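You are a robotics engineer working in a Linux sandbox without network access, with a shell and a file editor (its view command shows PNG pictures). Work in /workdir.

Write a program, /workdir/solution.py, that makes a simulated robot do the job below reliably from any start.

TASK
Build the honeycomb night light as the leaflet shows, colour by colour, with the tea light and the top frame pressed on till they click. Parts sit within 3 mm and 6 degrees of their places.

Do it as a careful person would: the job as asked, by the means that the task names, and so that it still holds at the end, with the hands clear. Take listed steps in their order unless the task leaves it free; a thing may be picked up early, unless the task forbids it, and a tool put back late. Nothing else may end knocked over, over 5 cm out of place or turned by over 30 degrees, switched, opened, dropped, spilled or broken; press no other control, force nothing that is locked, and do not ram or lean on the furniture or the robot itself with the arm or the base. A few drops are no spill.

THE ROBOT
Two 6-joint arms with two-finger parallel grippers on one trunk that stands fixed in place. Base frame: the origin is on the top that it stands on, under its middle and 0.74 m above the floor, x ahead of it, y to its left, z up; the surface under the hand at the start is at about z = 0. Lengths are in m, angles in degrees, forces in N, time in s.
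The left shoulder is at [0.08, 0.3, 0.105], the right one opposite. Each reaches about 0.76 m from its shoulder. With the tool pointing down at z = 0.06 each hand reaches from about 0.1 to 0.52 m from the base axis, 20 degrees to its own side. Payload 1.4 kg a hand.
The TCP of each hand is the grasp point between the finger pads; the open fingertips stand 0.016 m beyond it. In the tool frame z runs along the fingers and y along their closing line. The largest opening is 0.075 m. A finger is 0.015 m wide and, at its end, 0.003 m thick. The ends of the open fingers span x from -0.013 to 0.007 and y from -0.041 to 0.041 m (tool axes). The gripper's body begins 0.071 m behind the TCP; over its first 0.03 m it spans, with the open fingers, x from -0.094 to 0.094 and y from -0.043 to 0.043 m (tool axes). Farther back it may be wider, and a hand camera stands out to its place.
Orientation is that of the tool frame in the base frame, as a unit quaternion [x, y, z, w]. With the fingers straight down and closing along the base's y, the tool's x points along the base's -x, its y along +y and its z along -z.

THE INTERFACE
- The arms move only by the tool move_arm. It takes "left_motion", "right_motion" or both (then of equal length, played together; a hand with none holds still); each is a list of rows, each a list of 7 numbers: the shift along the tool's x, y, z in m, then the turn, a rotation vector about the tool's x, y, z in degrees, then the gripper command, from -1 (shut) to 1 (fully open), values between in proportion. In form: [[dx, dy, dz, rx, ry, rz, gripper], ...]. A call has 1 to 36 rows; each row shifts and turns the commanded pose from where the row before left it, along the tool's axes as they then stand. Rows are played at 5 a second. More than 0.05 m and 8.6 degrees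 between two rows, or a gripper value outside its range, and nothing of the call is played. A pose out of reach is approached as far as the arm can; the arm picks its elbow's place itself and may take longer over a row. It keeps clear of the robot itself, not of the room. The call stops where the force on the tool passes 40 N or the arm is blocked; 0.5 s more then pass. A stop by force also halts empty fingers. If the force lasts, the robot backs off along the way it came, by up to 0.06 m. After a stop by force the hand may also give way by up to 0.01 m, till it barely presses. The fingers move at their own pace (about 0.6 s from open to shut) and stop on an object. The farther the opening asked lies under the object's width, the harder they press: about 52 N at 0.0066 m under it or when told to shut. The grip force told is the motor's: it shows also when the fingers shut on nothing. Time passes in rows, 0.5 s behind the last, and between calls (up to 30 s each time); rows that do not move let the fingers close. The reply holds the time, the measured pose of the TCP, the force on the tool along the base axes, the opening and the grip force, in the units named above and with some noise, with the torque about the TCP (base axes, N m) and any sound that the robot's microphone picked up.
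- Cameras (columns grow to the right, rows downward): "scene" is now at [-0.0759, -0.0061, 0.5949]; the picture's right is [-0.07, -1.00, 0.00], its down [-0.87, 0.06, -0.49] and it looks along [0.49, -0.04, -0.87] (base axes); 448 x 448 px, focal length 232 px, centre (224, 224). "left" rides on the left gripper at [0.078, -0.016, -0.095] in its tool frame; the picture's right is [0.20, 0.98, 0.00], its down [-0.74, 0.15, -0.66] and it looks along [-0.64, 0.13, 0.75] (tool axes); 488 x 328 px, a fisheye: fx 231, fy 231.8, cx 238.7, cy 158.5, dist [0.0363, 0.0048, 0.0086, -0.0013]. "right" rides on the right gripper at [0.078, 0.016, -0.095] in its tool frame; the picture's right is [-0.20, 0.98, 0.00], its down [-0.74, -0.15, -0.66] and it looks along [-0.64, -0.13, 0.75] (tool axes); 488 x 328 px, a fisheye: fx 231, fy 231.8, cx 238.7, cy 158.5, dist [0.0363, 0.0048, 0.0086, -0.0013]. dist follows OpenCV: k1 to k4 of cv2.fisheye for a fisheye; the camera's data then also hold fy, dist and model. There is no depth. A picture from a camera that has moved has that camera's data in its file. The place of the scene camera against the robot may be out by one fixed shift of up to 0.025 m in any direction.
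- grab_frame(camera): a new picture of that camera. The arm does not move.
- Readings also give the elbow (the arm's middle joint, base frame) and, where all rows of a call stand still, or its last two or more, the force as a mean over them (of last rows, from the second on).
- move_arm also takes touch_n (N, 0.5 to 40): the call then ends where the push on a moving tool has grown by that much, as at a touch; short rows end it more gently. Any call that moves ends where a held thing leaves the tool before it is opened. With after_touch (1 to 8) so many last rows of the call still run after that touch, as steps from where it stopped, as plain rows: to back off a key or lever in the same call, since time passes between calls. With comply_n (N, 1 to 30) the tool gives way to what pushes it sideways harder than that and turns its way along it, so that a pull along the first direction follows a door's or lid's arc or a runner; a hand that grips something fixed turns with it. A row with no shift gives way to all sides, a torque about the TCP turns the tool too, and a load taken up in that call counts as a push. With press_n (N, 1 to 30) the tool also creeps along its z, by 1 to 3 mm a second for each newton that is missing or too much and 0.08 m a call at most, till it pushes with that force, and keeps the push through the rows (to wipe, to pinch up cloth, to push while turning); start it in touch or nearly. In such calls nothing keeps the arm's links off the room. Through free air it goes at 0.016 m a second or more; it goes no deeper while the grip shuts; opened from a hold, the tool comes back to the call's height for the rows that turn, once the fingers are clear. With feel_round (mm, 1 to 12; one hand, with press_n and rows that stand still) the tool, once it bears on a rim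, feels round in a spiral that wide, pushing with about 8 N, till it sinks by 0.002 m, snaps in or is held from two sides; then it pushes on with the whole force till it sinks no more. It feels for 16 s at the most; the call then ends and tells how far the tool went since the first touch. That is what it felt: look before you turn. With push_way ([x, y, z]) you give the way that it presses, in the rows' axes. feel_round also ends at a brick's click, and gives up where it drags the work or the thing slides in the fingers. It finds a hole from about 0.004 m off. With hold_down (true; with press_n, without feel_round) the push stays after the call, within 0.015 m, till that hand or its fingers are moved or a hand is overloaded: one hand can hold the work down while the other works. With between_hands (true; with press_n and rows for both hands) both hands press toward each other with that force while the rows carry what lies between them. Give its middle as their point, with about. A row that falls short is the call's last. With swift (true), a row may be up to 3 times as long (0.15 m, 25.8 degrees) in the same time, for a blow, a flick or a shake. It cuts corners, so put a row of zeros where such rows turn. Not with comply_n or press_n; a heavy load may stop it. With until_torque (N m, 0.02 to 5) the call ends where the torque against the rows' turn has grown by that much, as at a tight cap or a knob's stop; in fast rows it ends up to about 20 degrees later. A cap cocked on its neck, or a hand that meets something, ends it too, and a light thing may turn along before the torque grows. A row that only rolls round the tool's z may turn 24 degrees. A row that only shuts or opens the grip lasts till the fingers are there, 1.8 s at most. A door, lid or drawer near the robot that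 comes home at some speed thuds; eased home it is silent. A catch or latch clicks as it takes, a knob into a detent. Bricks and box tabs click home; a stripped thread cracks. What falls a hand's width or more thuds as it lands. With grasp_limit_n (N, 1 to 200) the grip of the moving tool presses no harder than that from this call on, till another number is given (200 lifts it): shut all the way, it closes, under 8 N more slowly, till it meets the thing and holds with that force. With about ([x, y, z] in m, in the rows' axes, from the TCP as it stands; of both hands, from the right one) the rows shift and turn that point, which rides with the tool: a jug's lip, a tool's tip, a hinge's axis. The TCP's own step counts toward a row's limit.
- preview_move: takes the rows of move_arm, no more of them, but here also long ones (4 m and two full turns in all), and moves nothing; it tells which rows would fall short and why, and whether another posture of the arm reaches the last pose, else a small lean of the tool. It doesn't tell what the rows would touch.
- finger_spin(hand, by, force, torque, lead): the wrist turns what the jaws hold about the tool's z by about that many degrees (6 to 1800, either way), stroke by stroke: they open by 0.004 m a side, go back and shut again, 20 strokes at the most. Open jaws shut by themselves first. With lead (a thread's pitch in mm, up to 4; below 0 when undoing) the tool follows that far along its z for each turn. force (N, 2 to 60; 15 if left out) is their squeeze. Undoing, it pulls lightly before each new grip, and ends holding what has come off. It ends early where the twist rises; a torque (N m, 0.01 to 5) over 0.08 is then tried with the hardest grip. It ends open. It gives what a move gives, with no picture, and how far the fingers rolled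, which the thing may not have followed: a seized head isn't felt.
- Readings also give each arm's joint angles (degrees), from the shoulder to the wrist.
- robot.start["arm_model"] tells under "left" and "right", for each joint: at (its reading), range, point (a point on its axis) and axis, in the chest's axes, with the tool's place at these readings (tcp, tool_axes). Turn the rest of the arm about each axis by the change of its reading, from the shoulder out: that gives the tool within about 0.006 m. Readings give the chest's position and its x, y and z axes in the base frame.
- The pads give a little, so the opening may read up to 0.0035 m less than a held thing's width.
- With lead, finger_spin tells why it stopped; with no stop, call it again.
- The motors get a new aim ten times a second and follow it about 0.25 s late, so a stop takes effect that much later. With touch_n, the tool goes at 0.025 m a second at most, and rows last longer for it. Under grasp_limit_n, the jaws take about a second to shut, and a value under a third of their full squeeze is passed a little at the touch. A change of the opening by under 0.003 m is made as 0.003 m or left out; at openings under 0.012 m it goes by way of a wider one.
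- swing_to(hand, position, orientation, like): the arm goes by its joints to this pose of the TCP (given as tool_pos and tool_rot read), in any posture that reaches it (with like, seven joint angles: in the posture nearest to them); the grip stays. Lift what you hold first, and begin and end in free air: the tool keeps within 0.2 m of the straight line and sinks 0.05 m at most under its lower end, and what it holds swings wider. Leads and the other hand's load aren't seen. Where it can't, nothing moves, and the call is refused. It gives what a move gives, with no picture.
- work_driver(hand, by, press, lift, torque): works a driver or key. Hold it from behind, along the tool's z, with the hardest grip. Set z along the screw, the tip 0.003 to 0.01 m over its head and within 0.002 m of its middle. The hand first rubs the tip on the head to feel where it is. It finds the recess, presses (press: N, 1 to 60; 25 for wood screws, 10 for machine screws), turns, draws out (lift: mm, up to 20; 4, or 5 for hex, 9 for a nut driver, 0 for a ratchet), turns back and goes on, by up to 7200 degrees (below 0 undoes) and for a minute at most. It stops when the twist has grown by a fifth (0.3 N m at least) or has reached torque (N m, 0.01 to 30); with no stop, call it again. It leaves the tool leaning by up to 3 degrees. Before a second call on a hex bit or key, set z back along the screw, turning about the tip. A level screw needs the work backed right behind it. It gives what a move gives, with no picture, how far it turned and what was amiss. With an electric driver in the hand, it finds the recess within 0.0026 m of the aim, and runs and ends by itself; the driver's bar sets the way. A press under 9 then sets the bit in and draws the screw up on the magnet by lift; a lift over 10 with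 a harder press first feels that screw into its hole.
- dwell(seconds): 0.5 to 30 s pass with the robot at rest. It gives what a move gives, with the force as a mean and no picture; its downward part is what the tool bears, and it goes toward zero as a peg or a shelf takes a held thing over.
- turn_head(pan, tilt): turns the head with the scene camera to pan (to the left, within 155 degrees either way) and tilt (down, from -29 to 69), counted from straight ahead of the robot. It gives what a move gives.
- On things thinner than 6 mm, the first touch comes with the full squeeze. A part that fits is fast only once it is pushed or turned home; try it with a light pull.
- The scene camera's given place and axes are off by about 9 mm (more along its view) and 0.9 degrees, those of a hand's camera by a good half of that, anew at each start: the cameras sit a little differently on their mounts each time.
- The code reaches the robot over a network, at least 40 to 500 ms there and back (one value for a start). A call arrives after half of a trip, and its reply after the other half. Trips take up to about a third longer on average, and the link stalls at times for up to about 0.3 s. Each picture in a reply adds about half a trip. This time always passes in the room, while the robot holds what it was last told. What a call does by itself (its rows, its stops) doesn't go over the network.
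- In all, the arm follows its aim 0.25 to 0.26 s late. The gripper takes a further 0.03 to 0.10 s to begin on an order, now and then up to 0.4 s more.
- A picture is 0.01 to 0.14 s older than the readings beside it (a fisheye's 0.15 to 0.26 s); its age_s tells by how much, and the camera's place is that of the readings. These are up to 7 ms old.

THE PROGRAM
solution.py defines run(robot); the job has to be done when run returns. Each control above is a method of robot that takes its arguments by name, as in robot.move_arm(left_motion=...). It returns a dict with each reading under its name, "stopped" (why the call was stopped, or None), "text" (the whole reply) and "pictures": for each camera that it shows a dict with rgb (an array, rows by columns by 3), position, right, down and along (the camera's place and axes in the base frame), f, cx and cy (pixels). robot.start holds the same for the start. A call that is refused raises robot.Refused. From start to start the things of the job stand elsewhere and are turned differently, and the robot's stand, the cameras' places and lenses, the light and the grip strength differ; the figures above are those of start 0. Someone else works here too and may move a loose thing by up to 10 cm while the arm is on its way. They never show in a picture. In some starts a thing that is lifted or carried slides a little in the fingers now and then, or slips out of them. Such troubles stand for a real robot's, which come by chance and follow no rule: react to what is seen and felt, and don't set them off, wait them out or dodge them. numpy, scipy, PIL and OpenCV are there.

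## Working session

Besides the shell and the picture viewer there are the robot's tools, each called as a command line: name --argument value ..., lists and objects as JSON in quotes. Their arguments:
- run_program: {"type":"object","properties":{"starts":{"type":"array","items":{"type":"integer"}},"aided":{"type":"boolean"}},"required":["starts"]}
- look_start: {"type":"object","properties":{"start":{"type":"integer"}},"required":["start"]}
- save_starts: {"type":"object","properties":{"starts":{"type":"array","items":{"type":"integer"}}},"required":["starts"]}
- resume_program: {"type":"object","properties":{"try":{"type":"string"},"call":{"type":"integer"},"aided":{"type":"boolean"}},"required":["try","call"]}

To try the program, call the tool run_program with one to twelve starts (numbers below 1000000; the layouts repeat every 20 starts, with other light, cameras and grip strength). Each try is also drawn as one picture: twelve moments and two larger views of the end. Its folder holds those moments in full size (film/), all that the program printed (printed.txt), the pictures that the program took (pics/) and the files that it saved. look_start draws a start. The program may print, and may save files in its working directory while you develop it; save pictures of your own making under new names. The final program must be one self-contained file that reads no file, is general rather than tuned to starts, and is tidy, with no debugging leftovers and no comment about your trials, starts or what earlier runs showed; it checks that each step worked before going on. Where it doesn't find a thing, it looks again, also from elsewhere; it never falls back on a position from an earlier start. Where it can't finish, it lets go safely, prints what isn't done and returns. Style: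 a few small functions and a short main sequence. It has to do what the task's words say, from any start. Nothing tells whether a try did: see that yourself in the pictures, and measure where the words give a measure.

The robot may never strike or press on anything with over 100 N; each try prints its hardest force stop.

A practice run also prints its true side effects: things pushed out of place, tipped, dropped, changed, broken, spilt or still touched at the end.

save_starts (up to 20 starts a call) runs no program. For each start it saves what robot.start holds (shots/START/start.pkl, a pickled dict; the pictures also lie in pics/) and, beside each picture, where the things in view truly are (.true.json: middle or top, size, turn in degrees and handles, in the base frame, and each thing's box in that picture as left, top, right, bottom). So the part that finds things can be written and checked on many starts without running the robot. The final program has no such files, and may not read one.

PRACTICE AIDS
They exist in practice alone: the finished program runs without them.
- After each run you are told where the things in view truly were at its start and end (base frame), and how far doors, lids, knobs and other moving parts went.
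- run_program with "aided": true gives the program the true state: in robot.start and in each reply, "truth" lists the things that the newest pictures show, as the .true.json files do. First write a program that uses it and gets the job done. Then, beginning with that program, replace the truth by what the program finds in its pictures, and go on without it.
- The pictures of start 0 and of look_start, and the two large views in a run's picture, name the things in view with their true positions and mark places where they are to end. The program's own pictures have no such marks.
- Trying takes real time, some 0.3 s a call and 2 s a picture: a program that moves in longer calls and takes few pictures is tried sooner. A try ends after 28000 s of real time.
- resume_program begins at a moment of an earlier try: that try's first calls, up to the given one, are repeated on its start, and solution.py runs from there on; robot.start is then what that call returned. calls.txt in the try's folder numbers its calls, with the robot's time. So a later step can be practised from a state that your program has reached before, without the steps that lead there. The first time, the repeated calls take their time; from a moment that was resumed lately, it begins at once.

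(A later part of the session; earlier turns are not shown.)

run_program --starts '[100,101,105,106,109,110,111,113,115,116]' --aided false

```text
start 100: the program ran to its end; ended at 895 s after 468 calls; force stops 0; side effects: none; picture: runs/024_start100/film.png
truly, at the start (base frame, m): dowelled hexagon plate middle [0.304, -0.029, 0.051], turned -87.0 degrees; blue drilled bar middle [0.238, 0.143, 0.031], turned 3.0 degrees; blue drilled bar middle [0.362, -0.152, 0.031], turned 3.0 degrees; blue drilled bar middle [0.343, 0.248, 0.031], turned 3.0 degrees; green drilled bar middle [0.35, 0.098, 0.031], turned 3.0 degrees; green drilled bar middle [0.236, 0.193, 0.031], turned 3.0 degrees; green drilled bar middle [0.254, -0.207, 0.031], turned 3.0 degrees; yellow drilled bar middle [0.234, 0.243, 0.031], turned 3.0 degrees; yellow drilled bar middle [0.364, -0.202, 0.031], turned 3.0 degrees; yellow drilled bar middle [0.348, 0.148, 0.031], turned 3.0 degrees; red drilled bar middle [0.252, -0.157, 0.031], turned 3.0 degrees; red drilled bar middle [0.346, 0.198, 0.031], turned 3.0 degrees; red drilled bar middle [0.24, 0.093, 0.031], turned 3.0 degrees; battery tea light middle [0.269, 0.304, 0.038], turned -87.0 degrees; hexagon top frame middle [0.317, -0.317, 0.032], turned -87.0 degrees; black craft board middle [0.304, -0.029, 0.014], turned -87.0 degrees
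truly, at the end (base frame, m): dowelled hexagon plate middle [0.303, -0.029, 0.051], turned -87.0 degrees; blue drilled bar middle [0.351, -0.027, 0.032], turned -88.0 degrees; blue drilled bar middle [0.278, 0.011, 0.032], turned 33.0 degrees; blue drilled bar middle [0.282, -0.072, 0.032], turned -27.0 degrees; green drilled bar middle [0.256, -0.031, 0.042], turned -87.0 degrees; green drilled bar middle [0.325, 0.013, 0.042], turned -27.0 degrees; green drilled bar middle [0.329, -0.069, 0.042], turned 33.0 degrees; yellow drilled bar middle [0.281, -0.071, 0.052], turned -27.0 degrees; yellow drilled bar middle [0.278, 0.011, 0.052], turned 32.0 degrees; yellow drilled bar middle [0.351, -0.027, 0.052], turned -88.0 degrees; red drilled bar middle [0.329, -0.069, 0.062], turned 32.0 degrees; red drilled bar middle [0.325, 0.013, 0.062], turned -27.0 degrees; red drilled bar middle [0.256, -0.031, 0.062], turned -87.0 degrees; battery tea light middle [0.303, -0.029, 0.046], turned -150.0 degrees; hexagon top frame middle [0.303, -0.029, 0.073], turned -88.0 degrees

start 101: the program ran to its end; ended at 907 s after 496 calls; force stops 0; side effects: none; picture: runs/024_start101/film.png
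truly, at the start (base frame, m): dowelled hexagon plate middle [0.343, 0.005, 0.051], turned -91.0 degrees; blue drilled bar middle [0.288, 0.18, 0.031], turned -1.0 degrees; blue drilled bar middle [0.393, -0.121, 0.031], turned -1.0 degrees; blue drilled bar middle [0.399, 0.279, 0.031], turned -1.0 degrees; green drilled bar middle [0.397, 0.129, 0.031], turned -1.0 degrees; green drilled bar middle [0.289, 0.23, 0.031], turned -1.0 degrees; green drilled bar middle [0.282, -0.169, 0.031], turned -1.0 degrees; yellow drilled bar middle [0.289, 0.28, 0.031], turned -1.0 degrees; yellow drilled bar middle [0.392, -0.171, 0.031], turned -1.0 degrees; yellow drilled bar middle [0.398, 0.179, 0.031], turned -1.0 degrees; red drilled bar middle [0.283, -0.119, 0.031], turned -1.0 degrees; red drilled bar middle [0.399, 0.229, 0.031], turned -1.0 degrees; red drilled bar middle [0.287, 0.13, 0.031], turned -1.0 degrees; battery tea light middle [0.328, 0.34, 0.038], turned -91.0 degrees; hexagon top frame middle [0.339, -0.283, 0.032], turned -91.0 degrees; black craft board middle [0.343, 0.005, 0.014], turned -91.0 degrees
truly, at the end (base frame, m): dowelled hexagon plate middle [0.34, 0.004, 0.051], turned -93.0 degrees; blue drilled bar middle [0.319, 0.046, 0.032], turned 27.0 degrees; blue drilled bar middle [0.388, 0.002, 0.032], turned 88.0 degrees; blue drilled bar middle [0.315, -0.036, 0.032], turned -32.0 degrees; green drilled bar middle [0.293, 0.006, 0.042], turned -93.0 degrees; green drilled bar middle [0.366, 0.044, 0.042], turned -33.0 degrees; green drilled bar middle [0.363, -0.038, 0.042], turned 28.0 degrees; yellow drilled bar middle [0.318, 0.046, 0.052], turned 27.0 degrees; yellow drilled bar middle [0.388, 0.002, 0.052], turned 88.0 degrees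; yellow drilled bar middle [0.315, -0.037, 0.052], turned -32.0 degrees; red drilled bar middle [0.363, -0.038, 0.062], turned 28.0 degrees; red drilled bar middle [0.366, 0.044, 0.062], turned -33.0 degrees; red drilled bar middle [0.293, 0.006, 0.062], turned -92.0 degrees; battery tea light middle [0.34, 0.004, 0.046], turned -158.0 degrees; hexagon top frame middle [0.34, 0.004, 0.073], turned -93.0 degrees

start 105: the program ran to its end; ended at 795 s after 482 calls; force stops 0; side effects: none; picture: runs/024_start105/film.png
truly, at the start (base frame, m): dowelled hexagon plate middle [0.359, -0.033, 0.051], turned -88.0 degrees; blue drilled bar middle [0.295, 0.14, 0.031], turned 2.0 degrees; blue drilled bar middle [0.416, -0.156, 0.031], turned 2.0 degrees; blue drilled bar middle [0.402, 0.243, 0.031], turned 2.0 degrees; green drilled bar middle [0.407, 0.093, 0.031], turned 2.0 degrees; green drilled bar middle [0.294, 0.19, 0.031], turned 2.0 degrees; green drilled bar middle [0.308, -0.21, 0.031], turned 2.0 degrees; yellow drilled bar middle [0.292, 0.239, 0.031], turned 2.0 degrees; yellow drilled bar middle [0.418, -0.206, 0.031], turned 2.0 degrees; yellow drilled bar middle [0.405, 0.143, 0.031], turned 2.0 degrees; red drilled bar middle [0.306, -0.16, 0.031], turned 2.0 degrees; red drilled bar middle [0.404, 0.193, 0.031], turned 2.0 degrees; red drilled bar middle [0.297, 0.09, 0.031], turned 2.0 degrees; battery tea light middle [0.328, 0.301, 0.038], turned -88.0 degrees; hexagon top frame middle [0.369, -0.321, 0.032], turned -88.0 degrees; black craft board middle [0.359, -0.033, 0.014], turned -88.0 degrees
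truly, at the end (base frame, m): dowelled hexagon plate middle [0.36, -0.036, 0.051], turned -89.0 degrees; blue drilled bar middle [0.335, 0.005, 0.032], turned 31.0 degrees; blue drilled bar middle [0.407, -0.035, 0.032], turned 91.0 degrees; blue drilled bar middle [0.337, -0.078, 0.032], turned -29.0 degrees; green drilled bar middle [0.312, -0.037, 0.042], turned -89.0 degrees; green drilled bar middle [0.383, 0.005, 0.042], turned -29.0 degrees; green drilled bar middle [0.384, -0.076, 0.042], turned 31.0 degrees; yellow drilled bar middle [0.337, -0.078, 0.052], turned -29.0 degrees; yellow drilled bar middle [0.407, -0.036, 0.052], turned 91.0 degrees; yellow drilled bar middle [0.336, 0.005, 0.052], turned 31.0 degrees; red drilled bar middle [0.384, -0.077, 0.062], turned 31.0 degrees; red drilled bar middle [0.383, 0.005, 0.062], turned -29.0 degrees; red drilled bar middle [0.312, -0.036, 0.062], turned 91.0 degrees; battery tea light middle [0.36, -0.036, 0.046], turned -143.0 degrees; hexagon top frame middle [0.36, -0.036, 0.073], turned -89.0 degrees

start 106: the program ran to its end; ended at 762 s after 486 calls; force stops 0; side effects: none; picture: runs/024_start106/film.png
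truly, at the start (base frame, m): dowelled hexagon plate middle [0.341, -0.04, 0.051], turned -92.0 degrees; blue drilled bar middle [0.29, 0.137, 0.031], turned -2.0 degrees; blue drilled bar middle [0.387, -0.167, 0.031], turned -2.0 degrees; blue drilled bar middle [0.404, 0.232, 0.031], turned -2.0 degrees; green drilled bar middle [0.398, 0.082, 0.031], turned -2.0 degrees; green drilled bar middle [0.292, 0.187, 0.031], turned -2.0 degrees; green drilled bar middle [0.275, -0.213, 0.031], turned -2.0 degrees; yellow drilled bar middle [0.294, 0.237, 0.031], turned -2.0 degrees; yellow drilled bar middle [0.385, -0.217, 0.031], turned -2.0 degrees; yellow drilled bar middle [0.4, 0.132, 0.031], turned -2.0 degrees; red drilled bar middle [0.278, -0.163, 0.031], turned -2.0 degrees; red drilled bar middle [0.402, 0.182, 0.031], turned -2.0 degrees; red drilled bar middle [0.288, 0.087, 0.031], turned -2.0 degrees; battery tea light middle [0.335, 0.295, 0.038], turned -92.0 degrees; hexagon top frame middle [0.329, -0.328, 0.032], turned -92.0 degrees; black craft board middle [0.341, -0.04, 0.014], turned -92.0 degrees
truly, at the end (base frame, m): dowelled hexagon plate middle [0.34, -0.04, 0.051], turned -92.0 degrees; blue drilled bar middle [0.317, 0.001, 0.032], turned 28.0 degrees; blue drilled bar middle [0.387, -0.041, 0.032], turned 88.0 degrees; blue drilled bar middle [0.315, -0.081, 0.032], turned -31.0 degrees; green drilled bar middle [0.293, -0.039, 0.042], turned -92.0 degrees; green drilled bar middle [0.365, 0.0, 0.042], turned -32.0 degrees; green drilled bar middle [0.363, -0.082, 0.042], turned 29.0 degrees; yellow drilled bar middle [0.315, -0.081, 0.052], turned -32.0 degrees; yellow drilled bar middle [0.388, -0.042, 0.052], turned 89.0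 degrees; yellow drilled bar middle [0.318, 0.002, 0.052], turned 28.0 degrees; red drilled bar middle [0.363, -0.082, 0.062], turned 28.0 degrees; red drilled bar middle [0.365, 0.0, 0.062], turned -31.0 degrees; red drilled bar middle [0.292, -0.039, 0.062], turned -92.0 degrees; battery tea light middle [0.34, -0.04, 0.046], turned -145.0 degrees; hexagon top frame middle [0.34, -0.04, 0.073], turned -92.0 degrees

start 109: the program ran to its end; ended at 803 s after 463 calls; force stops 0; side effects: none; picture: runs/024_start109/film.png
truly, at the start (base frame, m): dowelled hexagon plate middle [0.339, -0.025, 0.051], turned -93.0 degrees; blue drilled bar middle [0.292, 0.153, 0.031], turned -3.0 degrees; blue drilled bar middle [0.384, -0.153, 0.031], turned -3.0 degrees; blue drilled bar middle [0.407, 0.246, 0.031], turned -3.0 degrees; green drilled bar middle [0.398, 0.097, 0.031], turned -3.0 degrees; green drilled bar middle [0.294, 0.203, 0.031], turned -3.0 degrees; green drilled bar middle [0.271, -0.197, 0.031], turned -3.0 degrees; yellow drilled bar middle [0.297, 0.253, 0.031], turned -3.0 degrees; yellow drilled bar middle [0.381, -0.203, 0.031], turned -3.0 degrees; yellow drilled bar middle [0.401, 0.147, 0.031], turned -3.0 degrees; red drilled bar middle [0.274, -0.147, 0.031], turned -3.0 degrees; red drilled bar middle [0.404, 0.197, 0.031], turned -3.0 degrees; red drilled bar middle [0.289, 0.103, 0.031], turned -3.0 degrees; battery tea light middle [0.339, 0.31, 0.038], turned -93.0 degrees; hexagon top frame middle [0.323, -0.313, 0.032], turned -93.0 degrees; black craft board middle [0.339, -0.025, 0.014], turned -93.0 degrees
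truly, at the end (base frame, m): dowelled hexagon plate middle [0.338, -0.025, 0.051], turned -93.0 degrees; blue drilled bar middle [0.317, 0.017, 0.032], turned 27.0 degrees; blue drilled bar middle [0.386, -0.028, 0.032], turned 87.0 degrees; blue drilled bar middle [0.313, -0.065, 0.032], turned -33.0 degrees; green drilled bar middle [0.291, -0.023, 0.042], turned -93.0 degrees; green drilled bar middle [0.365, 0.014, 0.042], turned -33.0 degrees; green drilled bar middle [0.36, -0.068, 0.042], turned 27.0 degrees; yellow drilled bar middle [0.317, 0.017, 0.052], turned 27.0 degrees; yellow drilled bar middle [0.386, -0.028, 0.052], turned 87.0 degrees; yellow drilled bar middle [0.312, -0.065, 0.052], turned -33.0 degrees; red drilled bar middle [0.36, -0.068, 0.062], turned 27.0 degrees; red drilled bar middle [0.365, 0.014, 0.062], turned -33.0 degrees; red drilled bar middle [0.291, -0.022, 0.062], turned -93.0 degrees; battery tea light middle [0.338, -0.025, 0.046], turned -146.0 degrees; hexagon top frame middle [0.338, -0.025, 0.073], turned -93.0 degrees

start 110: the program ran to its end; ended at 754 s after 467 calls; force stops 0; side effects: none; picture: runs/024_start110/film.png
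truly, at the start (base frame, m): dowelled hexagon plate middle [0.306, -0.065, 0.051], turned -91.0 degrees; blue drilled bar middle [0.251, 0.111, 0.031], turned -1.0 degrees; blue drilled bar middle [0.356, -0.19, 0.031], turned -1.0 degrees; blue drilled bar middle [0.362, 0.209, 0.031], turned -1.0 degrees; green drilled bar middle [0.36, 0.059, 0.031], turned -1.0 degrees; green drilled bar middle [0.252, 0.161, 0.031], turned -1.0 degrees; green drilled bar middle [0.246, -0.239, 0.031], turned -1.0 degrees; yellow drilled bar middle [0.252, 0.211, 0.031], turned -1.0 degrees; yellow drilled bar middle [0.356, -0.24, 0.031], turned -1.0 degrees; yellow drilled bar middle [0.361, 0.109, 0.031], turned -1.0 degrees; red drilled bar middle [0.246, -0.189, 0.031], turned -1.0 degrees; red drilled bar middle [0.362, 0.159, 0.031], turned -1.0 degrees; red drilled bar middle [0.25, 0.061, 0.031], turned -1.0 degrees; battery tea light middle [0.291, 0.271, 0.038], turned -91.0 degrees; hexagon top frame middle [0.302, -0.353, 0.032], turned -91.0 degrees; black craft board middle [0.306, -0.065, 0.014], turned -91.0 degrees
truly, at the end (base frame, m): dowelled hexagon plate middle [0.304, -0.065, 0.051], turned -92.0 degrees; blue drilled bar middle [0.28, -0.105, 0.032], turned -32.0 degrees; blue drilled bar middle [0.352, -0.066, 0.032], turned 88.0 degrees; blue drilled bar middle [0.282, -0.023, 0.032], turned 28.0 degrees; green drilled bar middle [0.33, -0.024, 0.042], turned -32.0 degrees; green drilled bar middle [0.257, -0.063, 0.042], turned -92.0 degrees; green drilled bar middle [0.327, -0.106, 0.042], turned 28.0 degrees; yellow drilled bar middle [0.28, -0.106, 0.052], turned -32.0 degrees; yellow drilled bar middle [0.352, -0.066, 0.052], turned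 88.0 degrees; yellow drilled bar middle [0.282, -0.023, 0.052], turned 29.0 degrees; red drilled bar middle [0.327, -0.107, 0.062], turned 28.0 degrees; red drilled bar middle [0.33, -0.024, 0.062], turned -32.0 degrees; red drilled bar middle [0.257, -0.064, 0.062], turned -92.0 degrees; battery tea light middle [0.304, -0.065, 0.046], turned -158.0 degrees; hexagon top frame middle [0.304, -0.065, 0.073], turned -92.0 degrees

start 111: the program ran to its end; ended at 854 s after 453 calls; force stops 0; side effects: none; picture: runs/024_start111/film.png
truly, at the start (base frame, m): dowelled hexagon plate middle [0.3, -0.025, 0.051], turned -93.0 degrees; blue drilled bar middle [0.251, 0.153, 0.031], turned -3.0 degrees; blue drilled bar middle [0.346, -0.152, 0.031], turned -3.0 degrees; blue drilled bar middle [0.366, 0.247, 0.031], turned -3.0 degrees; green drilled bar middle [0.359, 0.097, 0.031], turned -3.0 degrees; green drilled bar middle [0.254, 0.203, 0.031], turned -3.0 degrees; green drilled bar middle [0.234, -0.197, 0.031], turned -3.0 degrees; yellow drilled bar middle [0.256, 0.253, 0.031], turned -3.0 degrees; yellow drilled bar middle [0.343, -0.202, 0.031], turned -3.0 degrees; yellow drilled bar middle [0.361, 0.147, 0.031], turned -3.0 degrees; red drilled bar middle [0.236, -0.147, 0.031], turned -3.0 degrees; red drilled bar middle [0.364, 0.197, 0.031], turned -3.0 degrees; red drilled bar middle [0.249, 0.103, 0.031], turned -3.0 degrees; battery tea light middle [0.297, 0.311, 0.038], turned -93.0 degrees; hexagon top frame middle [0.286, -0.313, 0.032], turned -93.0 degrees; black craft board middle [0.3, -0.025, 0.014], turned -93.0 degrees
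truly, at the end (base frame, m): dowelled hexagon plate middle [0.299, -0.025, 0.051], turned -95.0 degrees; blue drilled bar middle [0.279, 0.018, 0.032], turned 25.0 degrees; blue drilled bar middle [0.346, -0.029, 0.032], turned 85.0 degrees; blue drilled bar middle [0.272, -0.064, 0.032], turned -35.0 degrees; green drilled bar middle [0.252, -0.02, 0.042], turned -95.0 degrees; green drilled bar middle [0.326, 0.014, 0.042], turned -35.0 degrees; green drilled bar middle [0.319, -0.068, 0.042], turned 25.0 degrees; yellow drilled bar middle [0.279, 0.018, 0.052], turned 25.0 degrees; yellow drilled bar middle [0.346, -0.029, 0.052], turned 85.0 degrees; yellow drilled bar middle [0.272, -0.064, 0.052], turned -35.0 degrees; red drilled bar middle [0.32, -0.068, 0.062], turned 25.0 degrees; red drilled bar middle [0.327, 0.014, 0.062], turned -35.0 degrees; red drilled bar middle [0.252, -0.021, 0.062], turned -95.0 degrees; battery tea light middle [0.299, -0.025, 0.046], turned -154.0 degrees; hexagon top frame middle [0.299, -0.025, 0.073], turned -95.0 degrees

start 113: the program ran to its end; ended at 1251 s after 748 calls; force stops 0; side effects: none; picture: runs/024_start113/film.png
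truly, at the start (base frame, m): dowelled hexagon plate middle [0.356, -0.042, 0.051], turned -93.0 degrees; blue drilled bar middle [0.306, 0.136, 0.031], turned -3.0 degrees; blue drilled bar middle [0.402, -0.169, 0.031], turned -3.0 degrees; blue drilled bar middle [0.42, 0.231, 0.031], turned -3.0 degrees; green drilled bar middle [0.413, 0.081, 0.031], turned -3.0 degrees; green drilled bar middle [0.308, 0.186, 0.031], turned -3.0 degrees; green drilled bar middle [0.29, -0.214, 0.031], turned -3.0 degrees; yellow drilled bar middle [0.31, 0.236, 0.031], turned -3.0 degrees; yellow drilled bar middle [0.4, -0.219, 0.031], turned -3.0 degrees; yellow drilled bar middle [0.416, 0.131, 0.031], turned -3.0 degrees; red drilled bar middle [0.292, -0.164, 0.031], turned -3.0 degrees; red drilled bar middle [0.418, 0.181, 0.031], turned -3.0 degrees; red drilled bar middle [0.303, 0.086, 0.031], turned -3.0 degrees; battery tea light middle [0.351, 0.294, 0.038], turned -93.0 degrees; hexagon top frame middle [0.343, -0.329, 0.032], turned -93.0 degrees; black craft board middle [0.356, -0.042, 0.014], turned -93.0 degrees
truly, at the end (base frame, m): dowelled hexagon plate middle [0.357, -0.048, 0.051], turned -89.0 degrees; blue drilled bar middle [0.332, -0.007, 0.032], turned 30.0 degrees; blue drilled bar middle [0.404, -0.048, 0.032], turned 91.0 degrees; blue drilled bar middle [0.333, -0.09, 0.032], turned -29.0 degrees; green drilled bar middle [0.309, -0.049, 0.042], turned -89.0 degrees; green drilled bar middle [0.38, -0.007, 0.042], turned -30.0 degrees; green drilled bar middle [0.381, -0.089, 0.042], turned 31.0 degrees; yellow drilled bar middle [0.334, -0.089, 0.052], turned -29.0 degrees; yellow drilled bar middle [0.404, -0.047, 0.052], turned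 91.0 degrees; yellow drilled bar middle [0.333, -0.007, 0.052], turned 31.0 degrees; red drilled bar middle [0.381, -0.089, 0.062], turned 31.0 degrees; red drilled bar middle [0.38, -0.007, 0.062], turned -29.0 degrees; red drilled bar middle [0.31, -0.049, 0.062], turned -89.0 degrees; battery tea light middle [0.357, -0.048, 0.046], turned -156.0 degrees; hexagon top frame middle [0.357, -0.048, 0.073], turned -89.0 degrees

start 115: the program ran to its end; ended at 769 s after 489 calls; force stops 0; side effects: none; picture: runs/024_start115/film.png
truly, at the start (base frame, m): dowelled hexagon plate middle [0.34, 0.007, 0.051], turned -91.0 degrees; blue drilled bar middle [0.286, 0.183, 0.031], turned -1.0 degrees; blue drilled bar middle [0.39, -0.119, 0.031], turned -1.0 degrees; blue drilled bar middle [0.398, 0.281, 0.031], turned -1.0 degrees; green drilled bar middle [0.395, 0.131, 0.031], turned -1.0 degrees; green drilled bar middle [0.287, 0.233, 0.031], turned -1.0 degrees; green drilled bar middle [0.279, -0.167, 0.031], turned -1.0 degrees; yellow drilled bar middle [0.288, 0.283, 0.031], turned -1.0 degrees; yellow drilled bar middle [0.389, -0.169, 0.031], turned -1.0 degrees; yellow drilled bar middle [0.396, 0.181, 0.031], turned -1.0 degrees; red drilled bar middle [0.28, -0.117, 0.031], turned -1.0 degrees; red drilled bar middle [0.397, 0.231, 0.031], turned -1.0 degrees; red drilled bar middle [0.285, 0.133, 0.031], turned -1.0 degrees; battery tea light middle [0.327, 0.343, 0.038], turned -91.0 degrees; hexagon top frame middle [0.335, -0.281, 0.032], turned -91.0 degrees; black craft board middle [0.34, 0.007, 0.014], turned -91.0 degrees
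truly, at the end (base frame, m): dowelled hexagon plate middle [0.341, 0.007, 0.051], turned -90.0 degrees; blue drilled bar middle [0.317, 0.048, 0.032], turned 30.0 degrees; blue drilled bar middle [0.389, 0.008, 0.032], turned 90.0 degrees; blue drilled bar middle [0.318, -0.034, 0.032], turned -30.0 degrees; green drilled bar middle [0.294, 0.007, 0.042], turned -89.0 degrees; green drilled bar middle [0.365, 0.048, 0.042], turned -30.0 degrees; green drilled bar middle [0.365, -0.034, 0.042], turned 30.0 degrees; yellow drilled bar middle [0.317, 0.048, 0.052], turned 30.0 degrees; yellow drilled bar middle [0.389, 0.008, 0.052], turned 91.0 degrees; yellow drilled bar middle [0.318, -0.035, 0.052], turned -29.0 degrees; red drilled bar middle [0.365, -0.034, 0.062], turned 30.0 degrees; red drilled bar middle [0.365, 0.048, 0.062], turned -29.0 degrees; red drilled bar middle [0.294, 0.006, 0.062], turned -90.0 degrees; battery tea light middle [0.341, 0.007, 0.046], turned -159.0 degrees; hexagon top frame middle [0.341, 0.007, 0.073], turned -90.0 degrees

start 116: the program ran to its end; ended at 861 s after 472 calls; force stops 0; side effects: none; picture: runs/024_start116/film.png
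truly, at the start (base frame, m): dowelled hexagon plate middle [0.346, -0.046, 0.051], turned -89.0 degrees; blue drilled bar middle [0.286, 0.128, 0.031], turned 1.0 degrees; blue drilled bar middle [0.4, -0.171, 0.031], turned 1.0 degrees; blue drilled bar middle [0.395, 0.229, 0.031], turned 1.0 degrees; green drilled bar middle [0.397, 0.079, 0.031], turned 1.0 degrees; green drilled bar middle [0.286, 0.178, 0.031], turned 1.0 degrees; green drilled bar middle [0.29, -0.222, 0.031], turned 1.0 degrees; yellow drilled bar middle [0.285, 0.228, 0.031], turned 1.0 degrees; yellow drilled bar middle [0.4, -0.221, 0.031], turned 1.0 degrees; yellow drilled bar middle [0.396, 0.129, 0.031], turned 1.0 degrees; red drilled bar middle [0.29, -0.172, 0.031], turned 1.0 degrees; red drilled bar middle [0.396, 0.179, 0.031], turned 1.0 degrees; red drilled bar middle [0.287, 0.078, 0.031], turned 1.0 degrees; battery tea light middle [0.322, 0.288, 0.038], turned -89.0 degrees; hexagon top frame middle [0.349, -0.334, 0.032], turned -89.0 degrees; black craft board middle [0.346, -0.046, 0.014], turned -89.0 degrees
truly, at the end (base frame, m): dowelled hexagon plate middle [0.346, -0.047, 0.051], turned -90.0 degrees; blue drilled bar middle [0.393, -0.047, 0.032], turned 90.0 degrees; blue drilled bar middle [0.322, -0.088, 0.032], turned -30.0 degrees; blue drilled bar middle [0.322, -0.006, 0.032], turned 30.0 degrees; green drilled bar middle [0.298, -0.048, 0.042], turned -90.0 degrees; green drilled bar middle [0.37, -0.006, 0.042], turned -30.0 degrees; green drilled bar middle [0.369, -0.088, 0.042], turned 30.0 degrees; yellow drilled bar middle [0.322, -0.089, 0.052], turned -30.0 degrees; yellow drilled bar middle [0.394, -0.048, 0.052], turned 90.0 degrees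; yellow drilled bar middle [0.322, -0.006, 0.052], turned 30.0 degrees; red drilled bar middle [0.37, -0.089, 0.062], turned 30.0 degrees; red drilled bar middle [0.37, -0.006, 0.062], turned -30.0 degrees; red drilled bar middle [0.298, -0.048, 0.062], turned 90.0 degrees; battery tea light middle [0.346, -0.047, 0.046], turned -116.0 degrees; hexagon top frame middle [0.346, -0.047, 0.073], turned -90.0 degrees
```

```bash
cd /workdir; cmp solution.py dev/final_v5.py && echo same; for d in runs/024_*; do echo "== $d: $(wc -l < $d/calls.txt) calls; printed: $(wc -c < $d/printed.txt)"; grep -i -n "thud\|crack\|left the\|leaves\|slid\|blocked" $d/calls.txt | head -10 | cut -c1-260; done; head -5 runs/024_start113/calls.txt | cut -c1-300
```

```text
same
== runs/024_start100: 468 calls; printed: 0
== runs/024_start101: 496 calls; printed: 0
== runs/024_start105: 482 calls; printed: 0
== runs/024_start106: 486 calls; printed: 0
== runs/024_start109: 463 calls; printed: 0
== runs/024_start110: 467 calls; printed: 0
== runs/024_start111: 453 calls; printed: 0
== runs/024_start113: 748 calls; printed: 0
== runs/024_start115: 489 calls; printed: 0
== runs/024_start116: 472 calls; printed: 0
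1 3.4 s move_arm
2 4.3 s swing_to
3 7.7 s move_arm
4 8.6 s swing_to
5 8.7 s grab_frame
```

View /workdir/runs/024_start113/film.png

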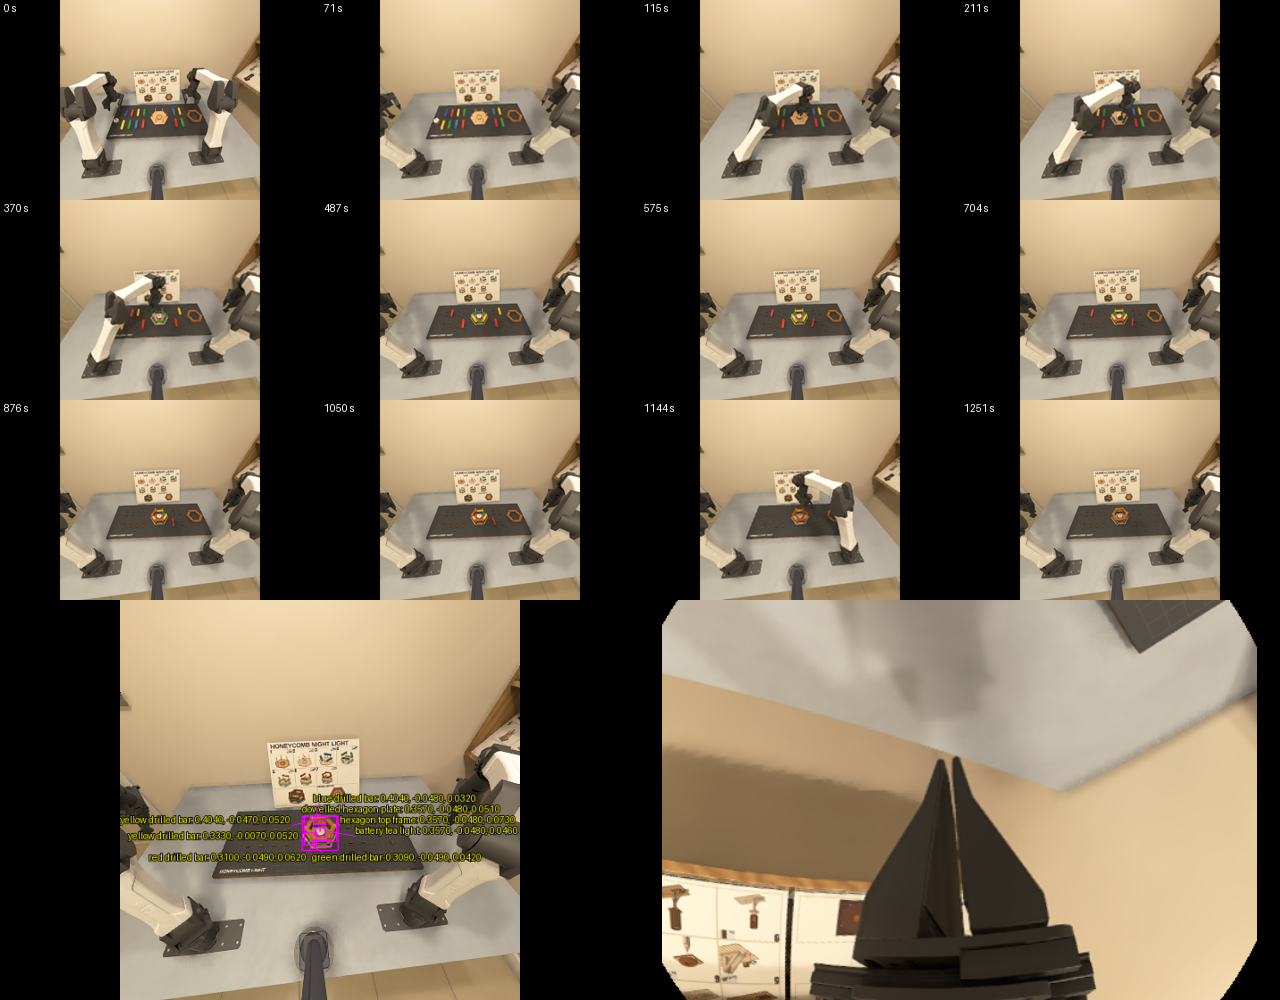

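```bash
cd /workdir; ls runs/024_start113 runs/024_start113/film; ls runs/024_start113/pics | wc -l; ls runs/024_start113/pics | grep png | tr '\n' ' ' | cut -c1-3000; echo; awk '{ $1="";$2="";$3=""; print }' runs/024_start113/calls.txt | sort | uniq -c | sort -rn | head -20
```

```text
runs/024_start113:
calls.txt
film
film.png
pics
printed.txt
solution.py

runs/024_start113/film:
00_0s.png
01_71s.png
02_115s.png
03_211s.png
04_370s.png
05_487s.png
06_575s.png
07_704s.png
08_876s.png
09_1050s.png
10_1144s.png
11_1251s.png
490
000_left.png 000_right.png 000_scene.png 006_scene.png 008_left.png 010_right.png 013_left.png 016_left.png 019_left.png 022_left.png 024_left.png 030_right.png 033_right.png 036_right.png 039_right.png 041_right.png 045_scene.png 046_scene.png 048_left.png 051_left.png 053_left.png 057_left.png 059_left.png 062_left.png 064_left.png 068_left.png 070_left.png 074_left.png 077_left.png 091_left.png 095_scene.png 097_left.png 100_left.png 102_left.png 106_left.png 109_left.png 111_left.png 113_left.png 118_left.png 120_left.png 125_left.png 129_scene.png 131_left.png 133_left.png 135_left.png 140_left.png 142_left.png 145_left.png 147_left.png 149_left.png 154_left.png 157_scene.png 159_right.png 161_right.png 163_right.png 167_right.png 169_right.png 171_right.png 173_right.png 177_right.png 179_right.png 183_right.png 187_scene.png 189_right.png 191_right.png 193_right.png 196_right.png 199_right.png 201_right.png 203_right.png 206_right.png 208_right.png 213_right.png 216_scene.png 218_left.png 220_left.png 222_left.png 225_left.png 227_left.png 230_left.png 232_left.png 234_left.png 236_left.png 240_left.png 244_scene.png 246_left.png 248_left.png 250_left.png 254_left.png 256_left.png 259_left.png 261_left.png 265_left.png 267_left.png 271_left.png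 275_scene.png 277_left.png 279_left.png 281_left.png 283_left.png 285_left.png 287_left.png 290_left.png 298_left.png 300_left.png 304_left.png 308_scene.png 310_left.png 312_left.png 314_left.png 318_left.png 320_left.png 322_left.png 325_left.png 335_left.png 337_left.png 341_left.png 345_scene.png 347_right.png 349_right.png 351_right.png 354_right.png 356_right.png 358_right.png 360_right.png 370_right.png 372_right.png 376_right.png 379_scene.png 381_right.png 383_right.png 385_right.png 388_right.png 390_right.png 398_right.png 401_scene.png 403_left.png 405_left.png 407_left.png 411_left.png 413_left.png 415_left.png 417_left.png 420_left.png 424_left.png 426_left.png 430_left.png 433_scene.png 435_right.png 437_right.png 439_right.png 446_right.png 448_right.png 455_scene.png 457_right.png 459_right.png 461_right.png 472_right.png 474_right.png 481_scene.png 483_left.png 487_left.png 489_left.png 491_left.png 495_left.png 497_left.png 499_left.png 501_left.png 505_left.png 508_left.png 512_left.png 515_scene.png 517_right.png 519_right.png 521_right.png 528_right.png 530_right.png 536_scene.png 538_right.png 540_right.png 542_right.png 556_scene.png 558_right.png 562_right.png 564_right.png 566_right.png 572_right.png 574_right.png 581_scene.png 583_right.png 585_right.png 587_right.png 593_right.png 595_right.png 601_scene.png 603_right.png 605_right.png 607_right.png 621_right.png 623_right.png 629_scene.png 631_right.png 635_right.png 637_right.png 639_right.png 648_right.png 650_right.png 657_scene.png 659_right.png 661_right.png 663_right.png 670_right.png 672_right.png 678_scene.png 680_right.png 682_right.png 684_right.png 690_right.png 692_right.png 698_scene.png 700_right.png 704_ri

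    470    move_arm
    242    grab_frame
     36    swing_to
```

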